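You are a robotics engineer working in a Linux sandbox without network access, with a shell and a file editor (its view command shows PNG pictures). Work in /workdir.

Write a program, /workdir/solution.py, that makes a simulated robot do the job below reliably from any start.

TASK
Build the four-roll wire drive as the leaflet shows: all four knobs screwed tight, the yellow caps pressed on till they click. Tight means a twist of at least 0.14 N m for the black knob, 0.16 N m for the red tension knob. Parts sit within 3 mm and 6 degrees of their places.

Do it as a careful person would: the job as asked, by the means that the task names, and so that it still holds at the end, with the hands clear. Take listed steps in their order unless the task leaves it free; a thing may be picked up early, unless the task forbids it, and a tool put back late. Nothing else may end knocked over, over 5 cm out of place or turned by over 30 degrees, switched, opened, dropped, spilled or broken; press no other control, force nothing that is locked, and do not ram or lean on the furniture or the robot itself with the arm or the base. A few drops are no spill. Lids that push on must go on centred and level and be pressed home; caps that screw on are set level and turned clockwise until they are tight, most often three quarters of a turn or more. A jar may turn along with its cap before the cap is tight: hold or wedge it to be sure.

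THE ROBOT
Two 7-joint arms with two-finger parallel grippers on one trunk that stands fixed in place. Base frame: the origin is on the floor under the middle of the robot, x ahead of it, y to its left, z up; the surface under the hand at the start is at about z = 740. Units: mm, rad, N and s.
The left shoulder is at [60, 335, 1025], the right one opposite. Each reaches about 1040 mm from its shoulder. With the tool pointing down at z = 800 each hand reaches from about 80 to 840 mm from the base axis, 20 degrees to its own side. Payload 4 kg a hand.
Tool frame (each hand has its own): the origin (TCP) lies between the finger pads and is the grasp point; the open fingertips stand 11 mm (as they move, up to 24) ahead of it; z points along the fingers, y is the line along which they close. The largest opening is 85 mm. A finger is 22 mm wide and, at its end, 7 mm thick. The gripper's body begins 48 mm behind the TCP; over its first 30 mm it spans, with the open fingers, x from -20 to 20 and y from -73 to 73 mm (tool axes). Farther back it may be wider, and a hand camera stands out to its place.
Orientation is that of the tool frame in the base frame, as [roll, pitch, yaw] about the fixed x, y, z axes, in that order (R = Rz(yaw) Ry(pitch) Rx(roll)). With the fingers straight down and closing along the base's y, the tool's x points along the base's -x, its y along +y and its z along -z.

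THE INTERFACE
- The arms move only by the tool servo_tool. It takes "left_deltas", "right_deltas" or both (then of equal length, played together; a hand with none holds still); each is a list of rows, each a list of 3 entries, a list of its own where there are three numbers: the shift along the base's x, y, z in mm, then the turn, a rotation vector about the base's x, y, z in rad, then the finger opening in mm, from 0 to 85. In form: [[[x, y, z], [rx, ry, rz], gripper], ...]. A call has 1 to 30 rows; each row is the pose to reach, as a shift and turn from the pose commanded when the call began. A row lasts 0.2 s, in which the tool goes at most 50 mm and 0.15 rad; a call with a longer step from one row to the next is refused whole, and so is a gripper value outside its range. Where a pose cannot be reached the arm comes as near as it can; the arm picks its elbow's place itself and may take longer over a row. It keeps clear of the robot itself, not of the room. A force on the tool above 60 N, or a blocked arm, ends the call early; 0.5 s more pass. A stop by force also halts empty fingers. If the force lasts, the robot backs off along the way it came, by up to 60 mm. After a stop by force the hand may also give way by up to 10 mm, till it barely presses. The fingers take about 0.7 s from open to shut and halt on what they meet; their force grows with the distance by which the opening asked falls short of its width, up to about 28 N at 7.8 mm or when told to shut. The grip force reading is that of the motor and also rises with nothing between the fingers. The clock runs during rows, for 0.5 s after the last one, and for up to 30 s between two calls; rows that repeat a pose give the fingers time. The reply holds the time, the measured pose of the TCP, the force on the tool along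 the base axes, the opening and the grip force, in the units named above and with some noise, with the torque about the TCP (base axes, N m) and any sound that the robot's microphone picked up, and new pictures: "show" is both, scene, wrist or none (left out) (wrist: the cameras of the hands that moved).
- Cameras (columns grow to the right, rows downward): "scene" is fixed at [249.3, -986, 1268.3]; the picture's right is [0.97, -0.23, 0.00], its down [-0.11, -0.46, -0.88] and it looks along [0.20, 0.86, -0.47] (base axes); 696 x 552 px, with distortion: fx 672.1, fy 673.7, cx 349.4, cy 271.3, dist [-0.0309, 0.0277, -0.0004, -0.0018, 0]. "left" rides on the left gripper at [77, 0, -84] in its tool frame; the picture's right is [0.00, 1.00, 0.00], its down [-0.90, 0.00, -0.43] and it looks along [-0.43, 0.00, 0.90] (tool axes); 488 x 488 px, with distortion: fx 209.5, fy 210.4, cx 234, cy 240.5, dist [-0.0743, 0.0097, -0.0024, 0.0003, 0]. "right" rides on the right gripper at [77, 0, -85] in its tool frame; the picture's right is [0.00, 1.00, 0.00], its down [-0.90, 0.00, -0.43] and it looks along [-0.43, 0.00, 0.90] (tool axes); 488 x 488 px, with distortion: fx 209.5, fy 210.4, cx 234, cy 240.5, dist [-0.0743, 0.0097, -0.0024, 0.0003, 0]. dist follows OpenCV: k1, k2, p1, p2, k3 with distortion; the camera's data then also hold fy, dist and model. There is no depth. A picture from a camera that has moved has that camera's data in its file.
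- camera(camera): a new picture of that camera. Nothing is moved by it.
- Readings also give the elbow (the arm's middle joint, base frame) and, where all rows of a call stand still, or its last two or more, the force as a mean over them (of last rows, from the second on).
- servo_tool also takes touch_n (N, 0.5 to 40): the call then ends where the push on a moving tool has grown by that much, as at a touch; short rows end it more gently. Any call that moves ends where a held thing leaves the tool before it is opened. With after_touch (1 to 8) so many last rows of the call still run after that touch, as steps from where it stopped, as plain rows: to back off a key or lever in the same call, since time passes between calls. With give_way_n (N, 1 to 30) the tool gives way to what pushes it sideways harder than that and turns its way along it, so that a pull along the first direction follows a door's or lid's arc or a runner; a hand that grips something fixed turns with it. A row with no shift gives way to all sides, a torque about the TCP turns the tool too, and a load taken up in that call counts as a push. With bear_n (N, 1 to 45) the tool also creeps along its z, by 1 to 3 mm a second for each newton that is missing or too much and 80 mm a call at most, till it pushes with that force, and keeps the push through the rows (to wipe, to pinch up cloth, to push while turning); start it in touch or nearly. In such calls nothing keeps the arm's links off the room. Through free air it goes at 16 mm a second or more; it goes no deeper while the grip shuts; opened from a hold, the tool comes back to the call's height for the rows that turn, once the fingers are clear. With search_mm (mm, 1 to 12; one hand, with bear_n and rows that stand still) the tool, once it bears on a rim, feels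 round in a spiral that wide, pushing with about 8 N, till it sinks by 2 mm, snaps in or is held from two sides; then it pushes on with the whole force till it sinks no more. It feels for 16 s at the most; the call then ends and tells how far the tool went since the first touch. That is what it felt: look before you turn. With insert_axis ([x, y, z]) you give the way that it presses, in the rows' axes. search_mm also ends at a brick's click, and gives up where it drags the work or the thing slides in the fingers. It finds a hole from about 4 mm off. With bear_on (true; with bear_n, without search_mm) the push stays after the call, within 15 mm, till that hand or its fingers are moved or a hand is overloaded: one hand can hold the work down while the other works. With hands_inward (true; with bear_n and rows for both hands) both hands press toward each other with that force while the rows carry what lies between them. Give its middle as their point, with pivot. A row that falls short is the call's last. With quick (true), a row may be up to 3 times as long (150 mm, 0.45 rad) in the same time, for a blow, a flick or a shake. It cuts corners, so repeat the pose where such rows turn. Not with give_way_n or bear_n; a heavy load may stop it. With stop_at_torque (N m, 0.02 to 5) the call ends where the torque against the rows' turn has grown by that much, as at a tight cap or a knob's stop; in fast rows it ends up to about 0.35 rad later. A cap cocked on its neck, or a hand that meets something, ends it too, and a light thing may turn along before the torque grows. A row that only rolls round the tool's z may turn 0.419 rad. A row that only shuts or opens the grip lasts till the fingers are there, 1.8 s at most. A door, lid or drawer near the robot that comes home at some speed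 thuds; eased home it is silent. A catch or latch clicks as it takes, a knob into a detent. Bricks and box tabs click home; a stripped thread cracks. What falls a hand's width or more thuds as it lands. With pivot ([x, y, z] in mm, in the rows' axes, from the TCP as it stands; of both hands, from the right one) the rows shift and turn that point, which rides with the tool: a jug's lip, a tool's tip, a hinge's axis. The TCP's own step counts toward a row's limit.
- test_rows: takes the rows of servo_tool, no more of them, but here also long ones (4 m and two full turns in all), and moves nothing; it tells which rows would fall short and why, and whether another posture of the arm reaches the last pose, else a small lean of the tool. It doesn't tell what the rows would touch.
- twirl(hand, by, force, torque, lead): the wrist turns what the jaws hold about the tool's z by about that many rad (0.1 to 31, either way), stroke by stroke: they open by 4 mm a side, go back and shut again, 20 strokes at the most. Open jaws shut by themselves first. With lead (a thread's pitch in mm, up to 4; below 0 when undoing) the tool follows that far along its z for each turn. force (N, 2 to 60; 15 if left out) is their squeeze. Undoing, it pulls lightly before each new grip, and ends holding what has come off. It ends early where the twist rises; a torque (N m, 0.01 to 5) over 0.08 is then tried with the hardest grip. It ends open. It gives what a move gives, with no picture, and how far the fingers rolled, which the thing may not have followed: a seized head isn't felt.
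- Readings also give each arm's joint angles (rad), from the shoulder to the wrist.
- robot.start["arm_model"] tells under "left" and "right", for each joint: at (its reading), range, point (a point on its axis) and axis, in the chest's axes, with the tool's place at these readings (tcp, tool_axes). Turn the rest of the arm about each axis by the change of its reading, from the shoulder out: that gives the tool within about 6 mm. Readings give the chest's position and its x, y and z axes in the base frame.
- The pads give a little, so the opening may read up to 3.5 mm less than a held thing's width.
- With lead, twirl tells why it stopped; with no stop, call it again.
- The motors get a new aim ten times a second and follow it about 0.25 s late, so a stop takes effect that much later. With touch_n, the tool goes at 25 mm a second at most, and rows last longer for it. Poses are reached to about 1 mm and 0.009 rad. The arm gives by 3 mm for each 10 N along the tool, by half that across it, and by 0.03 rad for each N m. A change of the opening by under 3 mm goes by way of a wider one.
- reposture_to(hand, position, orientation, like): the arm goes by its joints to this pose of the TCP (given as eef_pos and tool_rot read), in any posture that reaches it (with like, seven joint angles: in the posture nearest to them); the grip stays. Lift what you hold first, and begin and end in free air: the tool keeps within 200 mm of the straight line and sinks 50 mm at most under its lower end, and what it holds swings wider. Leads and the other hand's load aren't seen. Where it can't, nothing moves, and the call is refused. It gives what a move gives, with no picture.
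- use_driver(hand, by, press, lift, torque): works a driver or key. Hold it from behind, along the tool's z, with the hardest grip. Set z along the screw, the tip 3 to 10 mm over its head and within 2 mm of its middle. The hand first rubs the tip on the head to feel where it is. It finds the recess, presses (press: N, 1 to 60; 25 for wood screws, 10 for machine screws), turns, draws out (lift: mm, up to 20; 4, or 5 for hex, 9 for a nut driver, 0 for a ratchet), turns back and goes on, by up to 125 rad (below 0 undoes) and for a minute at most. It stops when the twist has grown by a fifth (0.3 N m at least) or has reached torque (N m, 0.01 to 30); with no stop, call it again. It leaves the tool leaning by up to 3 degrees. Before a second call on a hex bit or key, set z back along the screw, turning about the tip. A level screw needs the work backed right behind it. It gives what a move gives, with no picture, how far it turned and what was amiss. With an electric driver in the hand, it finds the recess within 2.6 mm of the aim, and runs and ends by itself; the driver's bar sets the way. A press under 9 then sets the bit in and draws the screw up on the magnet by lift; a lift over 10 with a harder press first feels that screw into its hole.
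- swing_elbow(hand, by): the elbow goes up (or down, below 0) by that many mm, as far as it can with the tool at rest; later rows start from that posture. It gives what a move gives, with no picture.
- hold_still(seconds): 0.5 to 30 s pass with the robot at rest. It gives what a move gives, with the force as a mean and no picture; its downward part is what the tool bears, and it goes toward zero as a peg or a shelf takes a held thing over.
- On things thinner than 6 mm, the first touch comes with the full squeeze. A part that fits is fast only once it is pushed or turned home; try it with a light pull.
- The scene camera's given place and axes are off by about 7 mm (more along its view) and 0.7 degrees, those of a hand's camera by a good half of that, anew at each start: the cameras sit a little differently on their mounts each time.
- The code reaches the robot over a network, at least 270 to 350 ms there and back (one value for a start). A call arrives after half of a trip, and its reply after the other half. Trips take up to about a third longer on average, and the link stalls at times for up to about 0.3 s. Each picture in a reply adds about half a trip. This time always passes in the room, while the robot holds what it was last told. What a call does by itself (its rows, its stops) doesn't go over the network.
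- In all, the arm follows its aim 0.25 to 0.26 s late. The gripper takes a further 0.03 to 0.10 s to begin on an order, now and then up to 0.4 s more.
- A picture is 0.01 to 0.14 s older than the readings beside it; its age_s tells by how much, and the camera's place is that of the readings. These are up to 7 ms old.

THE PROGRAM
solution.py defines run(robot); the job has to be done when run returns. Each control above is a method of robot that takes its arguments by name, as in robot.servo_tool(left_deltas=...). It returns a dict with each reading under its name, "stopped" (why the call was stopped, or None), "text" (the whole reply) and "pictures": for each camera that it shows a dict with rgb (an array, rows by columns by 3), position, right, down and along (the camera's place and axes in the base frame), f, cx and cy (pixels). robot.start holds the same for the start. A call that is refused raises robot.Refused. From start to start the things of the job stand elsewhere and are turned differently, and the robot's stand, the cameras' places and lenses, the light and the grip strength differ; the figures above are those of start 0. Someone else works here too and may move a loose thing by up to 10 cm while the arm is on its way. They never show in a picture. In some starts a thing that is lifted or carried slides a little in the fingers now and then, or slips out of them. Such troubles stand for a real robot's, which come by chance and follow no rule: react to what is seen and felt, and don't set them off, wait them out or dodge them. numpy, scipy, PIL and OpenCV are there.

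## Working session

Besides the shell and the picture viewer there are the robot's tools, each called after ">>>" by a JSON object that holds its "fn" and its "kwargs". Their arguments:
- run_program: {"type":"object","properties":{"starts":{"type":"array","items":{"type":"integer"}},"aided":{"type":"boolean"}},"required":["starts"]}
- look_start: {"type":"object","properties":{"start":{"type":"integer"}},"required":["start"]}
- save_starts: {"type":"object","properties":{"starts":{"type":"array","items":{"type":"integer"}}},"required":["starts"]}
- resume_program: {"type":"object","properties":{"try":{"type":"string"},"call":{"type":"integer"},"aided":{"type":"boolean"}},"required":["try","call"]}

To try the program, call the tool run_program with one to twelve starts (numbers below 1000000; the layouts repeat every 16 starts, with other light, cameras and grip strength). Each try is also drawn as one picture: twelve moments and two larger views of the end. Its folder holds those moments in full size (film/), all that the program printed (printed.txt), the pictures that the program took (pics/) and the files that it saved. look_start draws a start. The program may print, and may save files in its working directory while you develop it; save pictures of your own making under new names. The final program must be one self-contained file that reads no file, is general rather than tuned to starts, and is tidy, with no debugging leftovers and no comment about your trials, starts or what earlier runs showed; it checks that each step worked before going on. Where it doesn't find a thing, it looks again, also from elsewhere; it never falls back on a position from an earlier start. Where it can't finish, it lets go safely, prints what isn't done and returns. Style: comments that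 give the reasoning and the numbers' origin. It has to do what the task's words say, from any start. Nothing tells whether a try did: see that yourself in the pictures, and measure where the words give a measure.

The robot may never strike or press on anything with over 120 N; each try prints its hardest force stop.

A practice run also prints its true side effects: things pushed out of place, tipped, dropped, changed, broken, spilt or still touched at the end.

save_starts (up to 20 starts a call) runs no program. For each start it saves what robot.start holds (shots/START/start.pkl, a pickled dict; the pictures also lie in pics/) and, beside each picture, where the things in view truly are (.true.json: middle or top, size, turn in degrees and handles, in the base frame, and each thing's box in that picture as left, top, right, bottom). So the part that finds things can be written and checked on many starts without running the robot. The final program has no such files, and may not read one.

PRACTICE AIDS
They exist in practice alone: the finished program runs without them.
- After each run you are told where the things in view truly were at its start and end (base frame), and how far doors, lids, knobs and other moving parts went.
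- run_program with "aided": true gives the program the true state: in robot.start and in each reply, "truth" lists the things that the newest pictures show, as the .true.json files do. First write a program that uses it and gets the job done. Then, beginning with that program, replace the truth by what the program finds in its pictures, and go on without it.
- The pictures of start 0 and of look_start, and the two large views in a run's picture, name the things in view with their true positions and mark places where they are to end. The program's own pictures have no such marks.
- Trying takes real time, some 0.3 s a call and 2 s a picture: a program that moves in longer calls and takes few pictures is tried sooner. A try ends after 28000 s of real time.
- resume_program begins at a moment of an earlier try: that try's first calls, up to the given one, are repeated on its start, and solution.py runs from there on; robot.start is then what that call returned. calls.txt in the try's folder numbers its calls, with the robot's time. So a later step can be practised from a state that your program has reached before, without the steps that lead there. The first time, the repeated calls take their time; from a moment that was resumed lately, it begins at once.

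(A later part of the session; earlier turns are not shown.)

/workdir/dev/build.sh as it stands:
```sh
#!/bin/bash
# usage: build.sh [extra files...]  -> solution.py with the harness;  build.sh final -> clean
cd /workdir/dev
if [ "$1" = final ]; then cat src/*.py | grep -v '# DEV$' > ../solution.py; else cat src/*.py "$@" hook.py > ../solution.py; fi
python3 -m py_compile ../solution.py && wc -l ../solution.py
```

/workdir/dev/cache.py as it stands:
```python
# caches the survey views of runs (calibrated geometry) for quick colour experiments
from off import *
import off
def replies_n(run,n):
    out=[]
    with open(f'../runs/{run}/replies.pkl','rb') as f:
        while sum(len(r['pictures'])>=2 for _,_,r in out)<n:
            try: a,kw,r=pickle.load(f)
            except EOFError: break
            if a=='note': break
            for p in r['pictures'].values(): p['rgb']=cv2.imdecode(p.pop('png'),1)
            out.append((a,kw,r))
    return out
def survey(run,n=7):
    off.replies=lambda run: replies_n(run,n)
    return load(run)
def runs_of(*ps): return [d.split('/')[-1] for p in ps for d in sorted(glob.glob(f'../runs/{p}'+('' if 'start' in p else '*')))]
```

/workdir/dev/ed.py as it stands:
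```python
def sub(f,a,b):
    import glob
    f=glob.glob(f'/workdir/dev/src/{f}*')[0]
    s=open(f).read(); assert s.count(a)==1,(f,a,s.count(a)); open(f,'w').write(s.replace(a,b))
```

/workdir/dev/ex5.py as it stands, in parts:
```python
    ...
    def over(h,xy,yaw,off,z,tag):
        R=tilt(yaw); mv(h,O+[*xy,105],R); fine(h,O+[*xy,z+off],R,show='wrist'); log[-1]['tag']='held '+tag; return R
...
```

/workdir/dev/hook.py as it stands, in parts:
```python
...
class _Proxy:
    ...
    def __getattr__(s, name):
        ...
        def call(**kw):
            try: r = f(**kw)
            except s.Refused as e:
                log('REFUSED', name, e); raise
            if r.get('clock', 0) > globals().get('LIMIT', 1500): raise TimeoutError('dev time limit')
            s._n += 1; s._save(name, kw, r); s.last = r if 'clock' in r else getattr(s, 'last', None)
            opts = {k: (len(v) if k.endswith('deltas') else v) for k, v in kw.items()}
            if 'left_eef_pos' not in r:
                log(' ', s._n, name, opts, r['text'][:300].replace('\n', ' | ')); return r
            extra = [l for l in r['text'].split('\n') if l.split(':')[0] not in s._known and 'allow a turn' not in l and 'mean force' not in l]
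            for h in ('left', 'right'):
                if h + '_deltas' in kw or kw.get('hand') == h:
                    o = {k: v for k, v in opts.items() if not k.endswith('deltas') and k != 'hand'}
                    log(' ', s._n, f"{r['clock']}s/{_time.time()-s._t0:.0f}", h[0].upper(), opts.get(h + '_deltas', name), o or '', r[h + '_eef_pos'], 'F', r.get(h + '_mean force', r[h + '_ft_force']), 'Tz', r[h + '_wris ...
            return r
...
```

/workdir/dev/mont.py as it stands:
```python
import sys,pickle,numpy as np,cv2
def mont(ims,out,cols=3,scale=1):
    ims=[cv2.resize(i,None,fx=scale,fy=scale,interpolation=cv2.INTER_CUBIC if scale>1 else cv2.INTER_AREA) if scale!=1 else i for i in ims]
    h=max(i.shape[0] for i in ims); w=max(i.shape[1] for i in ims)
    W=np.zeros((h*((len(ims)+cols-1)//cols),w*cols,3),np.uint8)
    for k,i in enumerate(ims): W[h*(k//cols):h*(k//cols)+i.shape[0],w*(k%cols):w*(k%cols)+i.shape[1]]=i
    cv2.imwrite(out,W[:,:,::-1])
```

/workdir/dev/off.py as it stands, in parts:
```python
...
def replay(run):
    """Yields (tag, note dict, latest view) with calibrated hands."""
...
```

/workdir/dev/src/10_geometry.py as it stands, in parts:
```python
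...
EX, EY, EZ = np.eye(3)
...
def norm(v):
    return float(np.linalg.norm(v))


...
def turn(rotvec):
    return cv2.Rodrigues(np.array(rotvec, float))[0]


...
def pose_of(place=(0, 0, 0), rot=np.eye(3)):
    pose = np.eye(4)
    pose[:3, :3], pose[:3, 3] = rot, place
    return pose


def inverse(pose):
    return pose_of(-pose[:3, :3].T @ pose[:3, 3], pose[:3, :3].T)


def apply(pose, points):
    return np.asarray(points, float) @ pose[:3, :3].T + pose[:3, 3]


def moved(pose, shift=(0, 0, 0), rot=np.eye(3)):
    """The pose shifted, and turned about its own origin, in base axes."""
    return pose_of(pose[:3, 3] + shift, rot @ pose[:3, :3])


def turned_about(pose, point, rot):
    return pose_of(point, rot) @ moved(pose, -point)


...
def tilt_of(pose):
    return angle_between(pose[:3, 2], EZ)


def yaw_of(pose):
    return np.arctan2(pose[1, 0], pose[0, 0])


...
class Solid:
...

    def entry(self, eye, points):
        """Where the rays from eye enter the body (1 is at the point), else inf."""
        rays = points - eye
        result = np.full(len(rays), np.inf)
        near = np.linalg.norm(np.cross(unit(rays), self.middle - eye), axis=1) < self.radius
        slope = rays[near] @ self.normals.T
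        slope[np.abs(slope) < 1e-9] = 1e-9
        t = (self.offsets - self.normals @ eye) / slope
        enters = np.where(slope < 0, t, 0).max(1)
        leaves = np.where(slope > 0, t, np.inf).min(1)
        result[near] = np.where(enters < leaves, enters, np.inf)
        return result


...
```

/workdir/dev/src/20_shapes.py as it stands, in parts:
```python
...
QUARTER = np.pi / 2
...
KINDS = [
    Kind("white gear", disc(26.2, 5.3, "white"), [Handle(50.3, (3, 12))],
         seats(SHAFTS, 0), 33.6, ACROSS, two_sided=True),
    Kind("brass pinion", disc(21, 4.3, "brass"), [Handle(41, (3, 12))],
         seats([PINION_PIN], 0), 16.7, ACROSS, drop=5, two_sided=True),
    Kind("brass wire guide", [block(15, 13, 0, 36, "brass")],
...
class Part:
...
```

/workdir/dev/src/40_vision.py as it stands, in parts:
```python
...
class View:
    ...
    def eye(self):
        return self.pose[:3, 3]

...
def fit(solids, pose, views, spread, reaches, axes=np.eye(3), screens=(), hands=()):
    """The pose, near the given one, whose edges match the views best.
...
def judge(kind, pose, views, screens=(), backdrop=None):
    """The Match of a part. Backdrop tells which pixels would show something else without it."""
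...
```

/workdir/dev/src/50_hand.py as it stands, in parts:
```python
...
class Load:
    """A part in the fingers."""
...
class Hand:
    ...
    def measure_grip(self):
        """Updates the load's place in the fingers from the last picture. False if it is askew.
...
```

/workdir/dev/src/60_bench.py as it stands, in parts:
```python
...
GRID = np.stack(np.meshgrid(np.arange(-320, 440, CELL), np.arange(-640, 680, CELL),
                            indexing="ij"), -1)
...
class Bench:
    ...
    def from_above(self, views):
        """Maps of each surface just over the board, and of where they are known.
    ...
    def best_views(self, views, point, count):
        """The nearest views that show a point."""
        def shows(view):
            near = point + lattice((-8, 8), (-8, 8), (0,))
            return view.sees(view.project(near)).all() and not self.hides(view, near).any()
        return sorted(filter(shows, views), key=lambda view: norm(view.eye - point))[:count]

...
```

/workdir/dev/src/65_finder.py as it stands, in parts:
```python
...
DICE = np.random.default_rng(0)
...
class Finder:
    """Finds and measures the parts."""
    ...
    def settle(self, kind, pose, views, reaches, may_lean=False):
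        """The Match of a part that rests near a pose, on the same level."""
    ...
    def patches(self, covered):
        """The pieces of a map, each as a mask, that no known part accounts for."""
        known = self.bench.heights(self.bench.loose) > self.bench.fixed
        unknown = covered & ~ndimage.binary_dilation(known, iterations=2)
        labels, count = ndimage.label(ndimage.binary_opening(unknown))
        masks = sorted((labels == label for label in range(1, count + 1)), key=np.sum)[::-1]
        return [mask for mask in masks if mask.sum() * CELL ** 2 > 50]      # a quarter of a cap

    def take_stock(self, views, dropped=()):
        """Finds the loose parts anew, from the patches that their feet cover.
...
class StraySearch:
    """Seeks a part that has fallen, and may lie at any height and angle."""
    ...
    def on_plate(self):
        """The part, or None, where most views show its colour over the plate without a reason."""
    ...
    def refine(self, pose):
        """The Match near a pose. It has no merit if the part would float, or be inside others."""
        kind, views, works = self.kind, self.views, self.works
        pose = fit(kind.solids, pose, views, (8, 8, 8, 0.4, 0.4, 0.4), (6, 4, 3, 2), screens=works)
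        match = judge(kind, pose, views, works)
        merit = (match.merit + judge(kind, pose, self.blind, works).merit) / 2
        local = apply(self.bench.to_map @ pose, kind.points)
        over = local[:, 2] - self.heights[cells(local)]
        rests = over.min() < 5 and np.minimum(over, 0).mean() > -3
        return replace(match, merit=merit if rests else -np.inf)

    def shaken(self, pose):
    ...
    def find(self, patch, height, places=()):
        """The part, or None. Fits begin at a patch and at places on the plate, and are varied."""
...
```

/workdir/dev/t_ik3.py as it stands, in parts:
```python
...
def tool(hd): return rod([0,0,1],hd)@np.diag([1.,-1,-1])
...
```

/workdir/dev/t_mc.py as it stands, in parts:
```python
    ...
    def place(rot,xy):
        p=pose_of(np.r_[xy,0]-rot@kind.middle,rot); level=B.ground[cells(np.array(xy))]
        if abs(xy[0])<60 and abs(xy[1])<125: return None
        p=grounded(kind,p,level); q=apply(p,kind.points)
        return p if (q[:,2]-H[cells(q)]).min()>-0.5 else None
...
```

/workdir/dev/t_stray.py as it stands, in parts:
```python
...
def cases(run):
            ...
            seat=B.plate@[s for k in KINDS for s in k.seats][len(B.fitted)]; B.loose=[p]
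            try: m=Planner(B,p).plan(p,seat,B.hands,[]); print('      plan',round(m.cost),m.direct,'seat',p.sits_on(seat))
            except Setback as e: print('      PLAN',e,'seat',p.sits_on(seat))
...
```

View /workdir/pics/a.png

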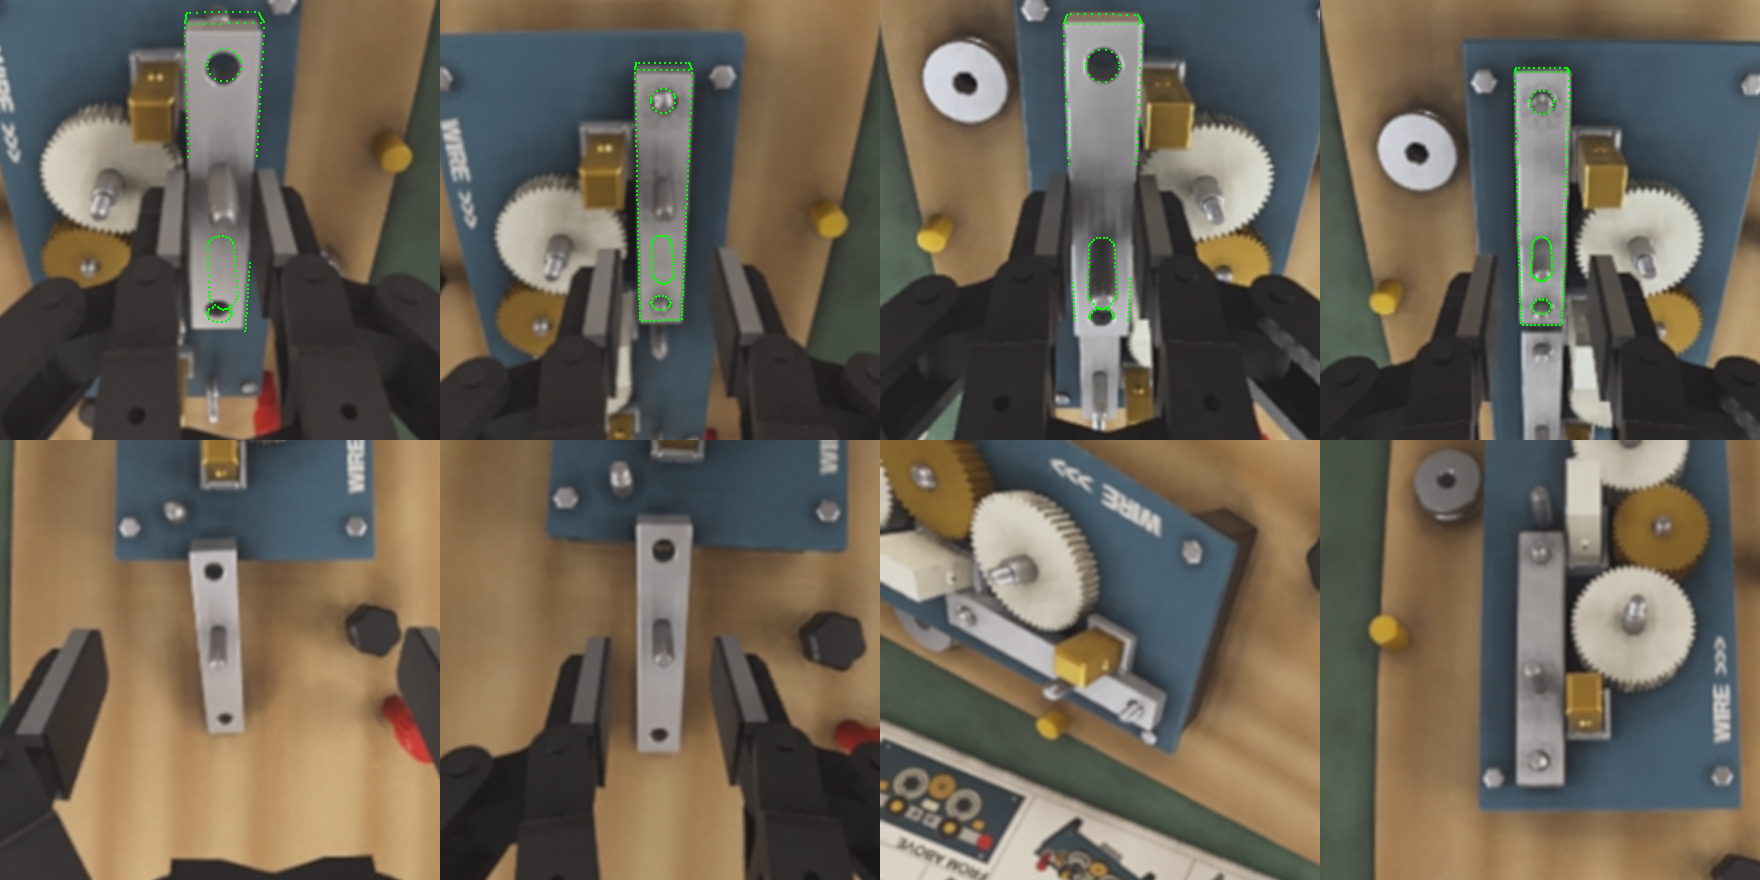

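```bash
cd /workdir/dev; cp -r src src_v024; ls ../runs | cut -d_ -f1 | uniq -c | tr '\n' ' '; cat > t_end.py <<'E'
from t_stray import *
arm=KINDS[4]; FL=pose_of(rot=turn(EZ*np.pi))
for run in runs_of(*sys.argv[1:]):
  try: hands,out=replay(run)
  except Exception as e: print(run,e); continue
  s=''
  for tag,n,v in out:
    if tag=='held' and n['kind']==4:
        view=v[-1]; pose=view.tool@inverse(n['grip'])
        p=fit(arm.solids,pose,[view],(3,.2,2,.005,.1,.01),(5,3,2,2),view.tool[:3,:3])
        a,b=(judge(arm,q,[view]) for q in (p,p@FL))
        s+=' H %d %.2f'%(a.merit-b.merit,a.edges-b.edges)
    if tag=='placed' and n['kind']==4:
        view=v[-1]; pose=n['pose']
        p=fit(arm.solids,pose,[view],(.1,.1,5,0,0,0),(5,3,2,2))
        a,b=(judge(arm,q,[view]) for q in (p,p@FL))
        s+=' P %d %.2f'%(a.merit-b.merit,a.edges-b.edges)
  print(run,s,flush=True)
E
(python3 t_end.py 014 022 > /tmp/a.txt 2>&1 & python3 t_end.py 017 018 019 020 021 023 024 > /tmp/b.txt 2>&1; wait); cat /tmp/a.txt /tmp/b.txt
```

```text
      1 002       1 003       4 004       2 005       2 006      12 007       4 008       4 009       8 010       8 013      12 014       8 015       8 016       1 017       1 018       1 019       1 020       1 021      12 022       8 023       8 024 014_start1000  H 279 0.18 P 145 0.12 H 146 0.16 P 143 0.13
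014_start1001  H 278 0.24 P 107 0.09 H 286 0.22 P 167 0.13
014_start1002  H 172 0.07 P 139 0.14 H 308 0.23 P 151 0.13
014_start1003  H 174 0.19 P 151 0.15 H 135 0.16 P 102 0.10
014_start1004  H 304 0.22 P 66 0.04 H 310 0.23 P 198 0.14
014_start1015 
014_start1022  H 182 0.17 P 79 0.07 H 105 0.16 P 61 0.07
014_start1023  H 208 0.18 P 189 0.15 H 71 0.11 P 90 0.09
014_start1028  H 266 0.25 P 135 0.12 H 239 0.22 P 162 0.11
014_start1058  H 290 0.21 P 155 0.11 H 141 0.10 P 107 0.08
014_start13  H 197 0.19 P 161 0.13 H 112 0.14 P 89 0.09
014_start18 
022_start3000  H 225 0.22 P 84 0.07 H 91 0.14 P 55 0.06
022_start3001  H 224 0.26 P 85 0.07 H 247 0.23 P 158 0.14
022_start3002  H 195 0.07 P 177 0.14 H 288 0.20 P 156 0.09
022_start3003  H 205 0.19 P 134 0.11 H 77 0.11 P 55 0.06
022_start3004  H 250 0.21 P 65 0.05 H 248 0.24 P 181 0.13
022_start3005  H 222 0.22 P 116 0.11 H 116 0.17 P 112 0.11
022_start3006  H 197 0.24 P 121 0.09 H 100 0.14 P 84 0.09
022_start3007  H 184 0.16 P 102 0.08 H 113 0.13 P 114 0.11
022_start3008  H 145 0.14 P 86 0.08 H 112 0.17 P 85 0.08
022_start3009  H 154 0.13 H 183 0.15 P 179 0.15 H 245 0.23 P 176 0.13
022_start3010  H 227 0.13 P 74 0.07 H 82 0.14 P 15 0.02
022_start3011  H 160 0.15 P 169 0.14 H 117 0.14 P 135 0.14
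017_start2019 
018_start2019 
019_start2019 
020_start2021 
021_start2020 
023_start2100  H 192 0.16 P 166 0.12 H 304 0.18 P 162 0.10
023_start2101  H 161 0.14 P 137 0.12 H 274 0.21 P 146 0.11
023_start2102  H 184 0.15 P 190 0.15 H 217 0.17 P 173 0.13
023_start2103 
023_start2104  H 193 0.15 P 135 0.11 H 0 0.00 H 0 -0.00 H 138 0.24 H 142 0.05 P 99 0.11
023_start2105 
023_start2106  H 223 0.15 P 74 0.02 H 263 0.17 P 38 0.01
023_start2107 
024_start2100  H 195 0.17 P 202 0.16 H 321 0.22 P 174 0.11
024_start2101  H 136 0.14 P 142 0.14 H 170 0.10 P 177 0.14
024_start2102  H 224 0.18 P 179 0.15 H 190 0.15 P 198 0.17
024_start2103  H 147 0.13 P 203 0.16 H 162 0.12 P 169 0.15
024_start2105  H 278 0.15 P 72 0.06 H 277 0.25 P 195 0.13
024_start2106  H 130 0.04 H 261 0.17 P 224 0.16 H 278 0.20 P 187 0.13
024_start2107  H 230 0.25 P 169 0.12 H 260 0.20 P 168 0.11
024_start2108  H -98 -0.09 P -77 -0.07 H 238 0.18 P 123 0.11
```

```bash
cd /workdir/dev; python3 - <<'E'
from ed import sub
sub('20','''    def form(self, pose):''','''    def lookalikes(self, pose):
        """The pose, and for a pressure arm its reverse: only the axle tells one end from the other."""
        return [pose, pose @ pose_of(rot=turn(EZ * np.pi))] if self.period > np.pi else [pose]

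    def form(self, pose):''')
sub('20','"""The pose, and for a pressure arm its reverse: only the axle tells one end from the other."""','"""The pose, and for a pressure arm its reverse, which differs only in the axle\'s place."""')
sub('65','''        # Only its axle tells one end of a pressure arm from the other.
        rivals += [self.settle(rival.kind, rival.pose @ pose_of(rot=turn(EZ * np.pi)), views, (2,))
                   for rival in sorted(rivals)[-2:] if rival.kind.period > np.pi]
''','''        rivals += [self.settle(rival.kind, pose, views, (2,)) for rival in sorted(rivals)[-2:]
                   for pose in rival.kind.lookalikes(rival.pose)[1:]]
''')
sub('65','''        match = judge(kind, pose, views, works)
        merit = (match.merit + judge(kind, pose, self.blind, works).merit) / 2
        local = apply(self.bench.to_map @ pose, kind.points)
''','''        match = max(judge(kind, pose, views, works) for pose in kind.lookalikes(pose))
        merit = (match.merit + judge(kind, match.pose, self.blind, works).merit) / 2
        local = apply(self.bench.to_map @ match.pose, kind.points)
''')
sub('50','''            return judge(kind, pose, [view])

        firm,''','''            return max(judge(kind, pose, [view]) for pose in kind.lookalikes(pose))

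        firm,''')
sub('50','''        if match.edges < 0.3 or tilt_of(change) > 0.2 or norm(change[:3, 3]) > 8:
            return False
''','''        turned = tilt_of(change) > 0.2 or abs(yaw_of(change)) > QUARTER
        if match.edges < 0.3 or turned or norm(change[:3, 3]) > 8:
            return False
''')
sub('80','MAX_TRIES = 12 ','MAX_TRIES = 16 ')
E
cat > t_end2.py <<'E'
from t_stray import *
arm=KINDS[4]
for B,kind,vs,t in cases('024_start2108'):
    if kind is arm:
        F=Finder(B); t0=time.time(); F.take_stock(vs,dropped=[arm])
        for p in B.loose:
            if p.kind is arm: print(p.middle,np.degrees(yaw_of(p.pose)),p.stray,p.merit,time.time()-t0)
        print([ (t['centre'],t['yaw']) for v in vs for t in v.truth if t['name']==arm.name][:3])
hands,out=replay('024_start2108')
log=print; note=lambda *a,**k:0; truth_near=lambda p:''
import off; off.log=log; off.note=note; off.truth_near=truth_near
for tag,n,v in out:
    if tag=='held' and n['kind']==4:
        h=v[-1].hand; h.view=v[-1]; h.load=Load(Part(arm,np.eye(4)),arm.handles[0],n['grip']); print(h.measure_grip())
E
python3 t_end2.py
```

```text
[ 390.86 -423.77  766.85] 5.27583069715264 False 2129.5759710609855 32.13189625740051
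[547.72 100.39 798.83] 92.43761910981443 True 946.9081923445773 32.13214087486267
[([547.0, 113.0, 793.0], 93.0), ([391.0, -424.0, 767.0], 5.0), ([547.0, 113.0, 793.0], 93.0)]
held [-1.48  0.28 -0.    0.51] [-1.65 -0.18 -0.    0.59] SLID 
False
held [ 0.29 -0.34 -0.    0.81] [ 0.57 -1.29  0.01  0.87]  
True
```

```bash
cd /workdir/dev; cat st.sh; python3 - <<'E'
from ed import sub
sub('20','''    def lookalikes(self, pose):''','''    @cached_property
    def radius(self):
        return np.linalg.norm(self.points - self.middle, axis=1).max()

    def lookalikes(self, pose):''')
sub('70','''        needed = np.linalg.norm(kind.points - kind.middle, axis=1).max() + 8
''','''        needed = kind.radius + 8
''')
sub('65','''        shift, spin = DICE.normal(0, [[4], [0.5]], (2, 3))
        return moved(turned_about(pose, apply(pose, self.kind.middle), turn(spin)), shift)
''','''        shift = DICE.normal(0, 2.5 + 0.07 * np.ptp(self.kind.points, axis=0))
        spin = DICE.normal(0, min(12 / self.kind.radius, 0.5), 3)
        return pose @ turned_about(pose_of(shift), self.kind.middle, turn(spin))
''')
E
cat > t_end2.py <<'E'
from t_stray import *
arm=KINDS[4]
for B,kind,vs,t in cases('024_start2108'):
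    if kind is arm:
      F=Finder(B); looks, seen = B.from_above(vs)
      covered = ndimage.binary_fill_holes((looks["bench"] < 0.35) & seen & B.open); B.loose=[]
      c=apply(B.to_map,(547,113,793.))
      mask=min(F.patches(covered&B.open),key=lambda m:norm(GRID[m].mean(0)-c[:2]))
      near=B.best_views(vs,apply(B.frame,(*GRID[mask].mean(0),-40)),4)
      for i in range(6):
        for p in (StraySearch(B,arm,vs).on_plate(),StraySearch(B,arm,near).find(GRID[mask],-32)):
            print(p and (p.middle,round(np.degrees(yaw_of(p.pose))),round(p.merit)),end=' ')
        print()
E
python3 t_end2.py
```

```text
#!/bin/bash
cd /workdir/dev; export OMP_NUM_THREADS=1 OPENBLAS_NUM_THREADS=1; rm -f ../pics/a.png ../pics/b.png
OUT=../pics/a.png python3 t_stray.py $1 > o1.txt 2>&1 &
OUT=../pics/b.png python3 t_stray.py $2 > o2.txt 2>&1; wait
cat o1.txt o2.txt | sed 's/array//g; s/  */ /g; s/\[ /[/g; s/[(),]//g'
(array([547.3 , 111.79, 792.53]), 93, 1414) (array([547.3 , 111.8 , 792.52]), 93, 2119) 
(array([547.31, 111.8 , 792.53]), 93, 1415) (array([547.38, 111.83, 792.58]), 92, 2119) 
(array([547.32, 111.79, 792.52]), 93, 1414) (array([547.3 , 111.79, 792.52]), 93, 2121) 
(array([547.31, 111.79, 792.52]), 93, 1414) (array([547.36, 111.77, 792.47]), 93, 2120) 
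(array([547.31, 111.79, 792.53]), 93, 1413) (array([547.31, 111.8 , 792.53]), 93, 2120) 
(array([547.3 , 111.79, 792.52]), 93, 1413) (array([547.3 , 111.82, 792.48]), 93, 2120) 
```

```bash
cd /workdir/dev; LIM=1 timeout 570 ./st.sh "015" "016" | awk '{print substr($0,1,150)}' | tee /tmp/st.txt | grep -c .; grep '^!!' /tmp/st.txt; grep -c 'true \[' /tmp/st.txt; grep -i 'error\|Trace' /tmp/st.txt
```

```text
88
!! 2012 grooved roll true None peak [68 -87 3] 0.42 [93.  -69.  -44.2] 179 [561 '0.84 0.73' 561 '0.84 0.73'] 11
!! 2012 yellow cap true None peak [-46 -24 6] 0.61 [-45.4 -25.4 7.5] 1 [241 '0.75 0.80' 241 '0.75 0.79'] 12
!! 2020 pressure arm true None peak [68 24 48] 0.32 [30.6 43.9 16.8] 1 [187 '0.83 0.48' 96 '0.85 0.32'] 29
!! 2023 yellow cap true None peak [29 -45 33] 0.65 [30.7 -45.4 33. ] 2 [323 '0.90 0.78' 323 '0.91 0.77'] 12
28
Traceback most recent call last:
AttributeError: 'NoneType' object has no attribute 'cost'
```

```bash
cd /workdir/dev; python3 - <<'E'
from ed import sub
sub('10','''    def entry(self, eye, points):''','''    def encloses(self, point):
        return np.all(self.normals @ point < self.offsets)

    def entry(self, eye, points):''')
sub('65','''        rests = over.min() < 5 and np.minimum(over, 0).mean() > -3
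        return replace(match, merit=merit if rests else -np.inf)
''','''        core = apply(match.pose, kind.solids[0].middle)
        buried = (np.minimum(over, 0).mean() < -3
                  or any(solid.encloses(apply(inverse(place), core)) for solid, place in works))
        return replace(match, merit=-np.inf if buried or over.min() > 5 else merit)
''')
s=open('t_stray.py').read().replace("print('      plan',round(m.cost),m.direct,","print('      plan',m and (round(m.cost),m.direct),"); open('t_stray.py','w').write(s)
E
LIM=1 timeout 570 ./st.sh "015 024_start2107" "016" | awk '{print substr($0,1,150)}' | tee /tmp/st.txt | grep -c .; grep -A1 '^!!' /tmp/st.txt; grep -c 'true \[' /tmp/st.txt; grep -i 'error\|Trace' /tmp/st.txt
```

```text
0
0
```

```bash
cd /workdir/dev; sleep 100; pgrep -fa t_stray; cat o1.txt o2.txt | sed 's/array//g; s/  */ /g; s/\[ /[/g; s/[(),]//g' | cut -c1-150 > /tmp/st.txt; grep -A1 '^!!' /tmp/st.txt; grep -c 'true \[' /tmp/st.txt; grep -i 'error\|Trace' /tmp/st.txt; tail -n2 o1.txt o2.txt | cut -c1-100; grep 'pressure arm' /tmp/st.txt
```

```text
!! 2012 grooved roll true None peak [68 -87 3] 0.42 [93.2 -69.  -44.4] 179 [564 '0.84 0.74' 563 '0.84 0.73'] 12
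 plan 67 True seat False
--
!! 2012 yellow cap true None peak [-46 -24 6] 0.61 [-45.4 -25.4 7.5] 1 [241 '0.75 0.80' 241 '0.75 0.79'] 13
 plan 114 False seat False
--
!! 2107 pressure arm true None peak [-10 129 3] 0.35 [-3.2 177.5 -33.4] 3 [787 '0.77 0.67' 783 '0.77 0.67'] 29
 plan 51 True seat False
--
!! 2107 black roll true None peak [35 -135 3] 0.34 [37.3 -137.3 -32.1] 133 [285 '0.70 0.61' 284 '0.69 0.61'] 12
 plan 104 True seat False
10
==> o1.txt <==
      plan (104, True) seat False
   2107 yellow cap true None peak [-67  51   3] 0.17 None [(-139, '0.11 0.29'), (-141, '0.14 0.27')]

==> o2.txt <==
!! 2107 pressure arm true None peak [-10 129 3] 0.35 [-3.2 177.5 -33.4] 3 [787 '0.77 0.67' 783 '0.77 0.67'] 29
```

```bash
cd /workdir/dev; ./build.sh; cp -r src src_v025; sed -i "s/get('LIMIT', 1500)/get('LIMIT', 2200)/" hook.py; ./build.sh; (OMP_NUM_THREADS=1 LIM=1 OUT=../pics/b.png nohup python3 -u t_stray.py 016 > o2.txt 2>&1 &)
```

```text
2105 ../solution.py
2105 ../solution.py
```

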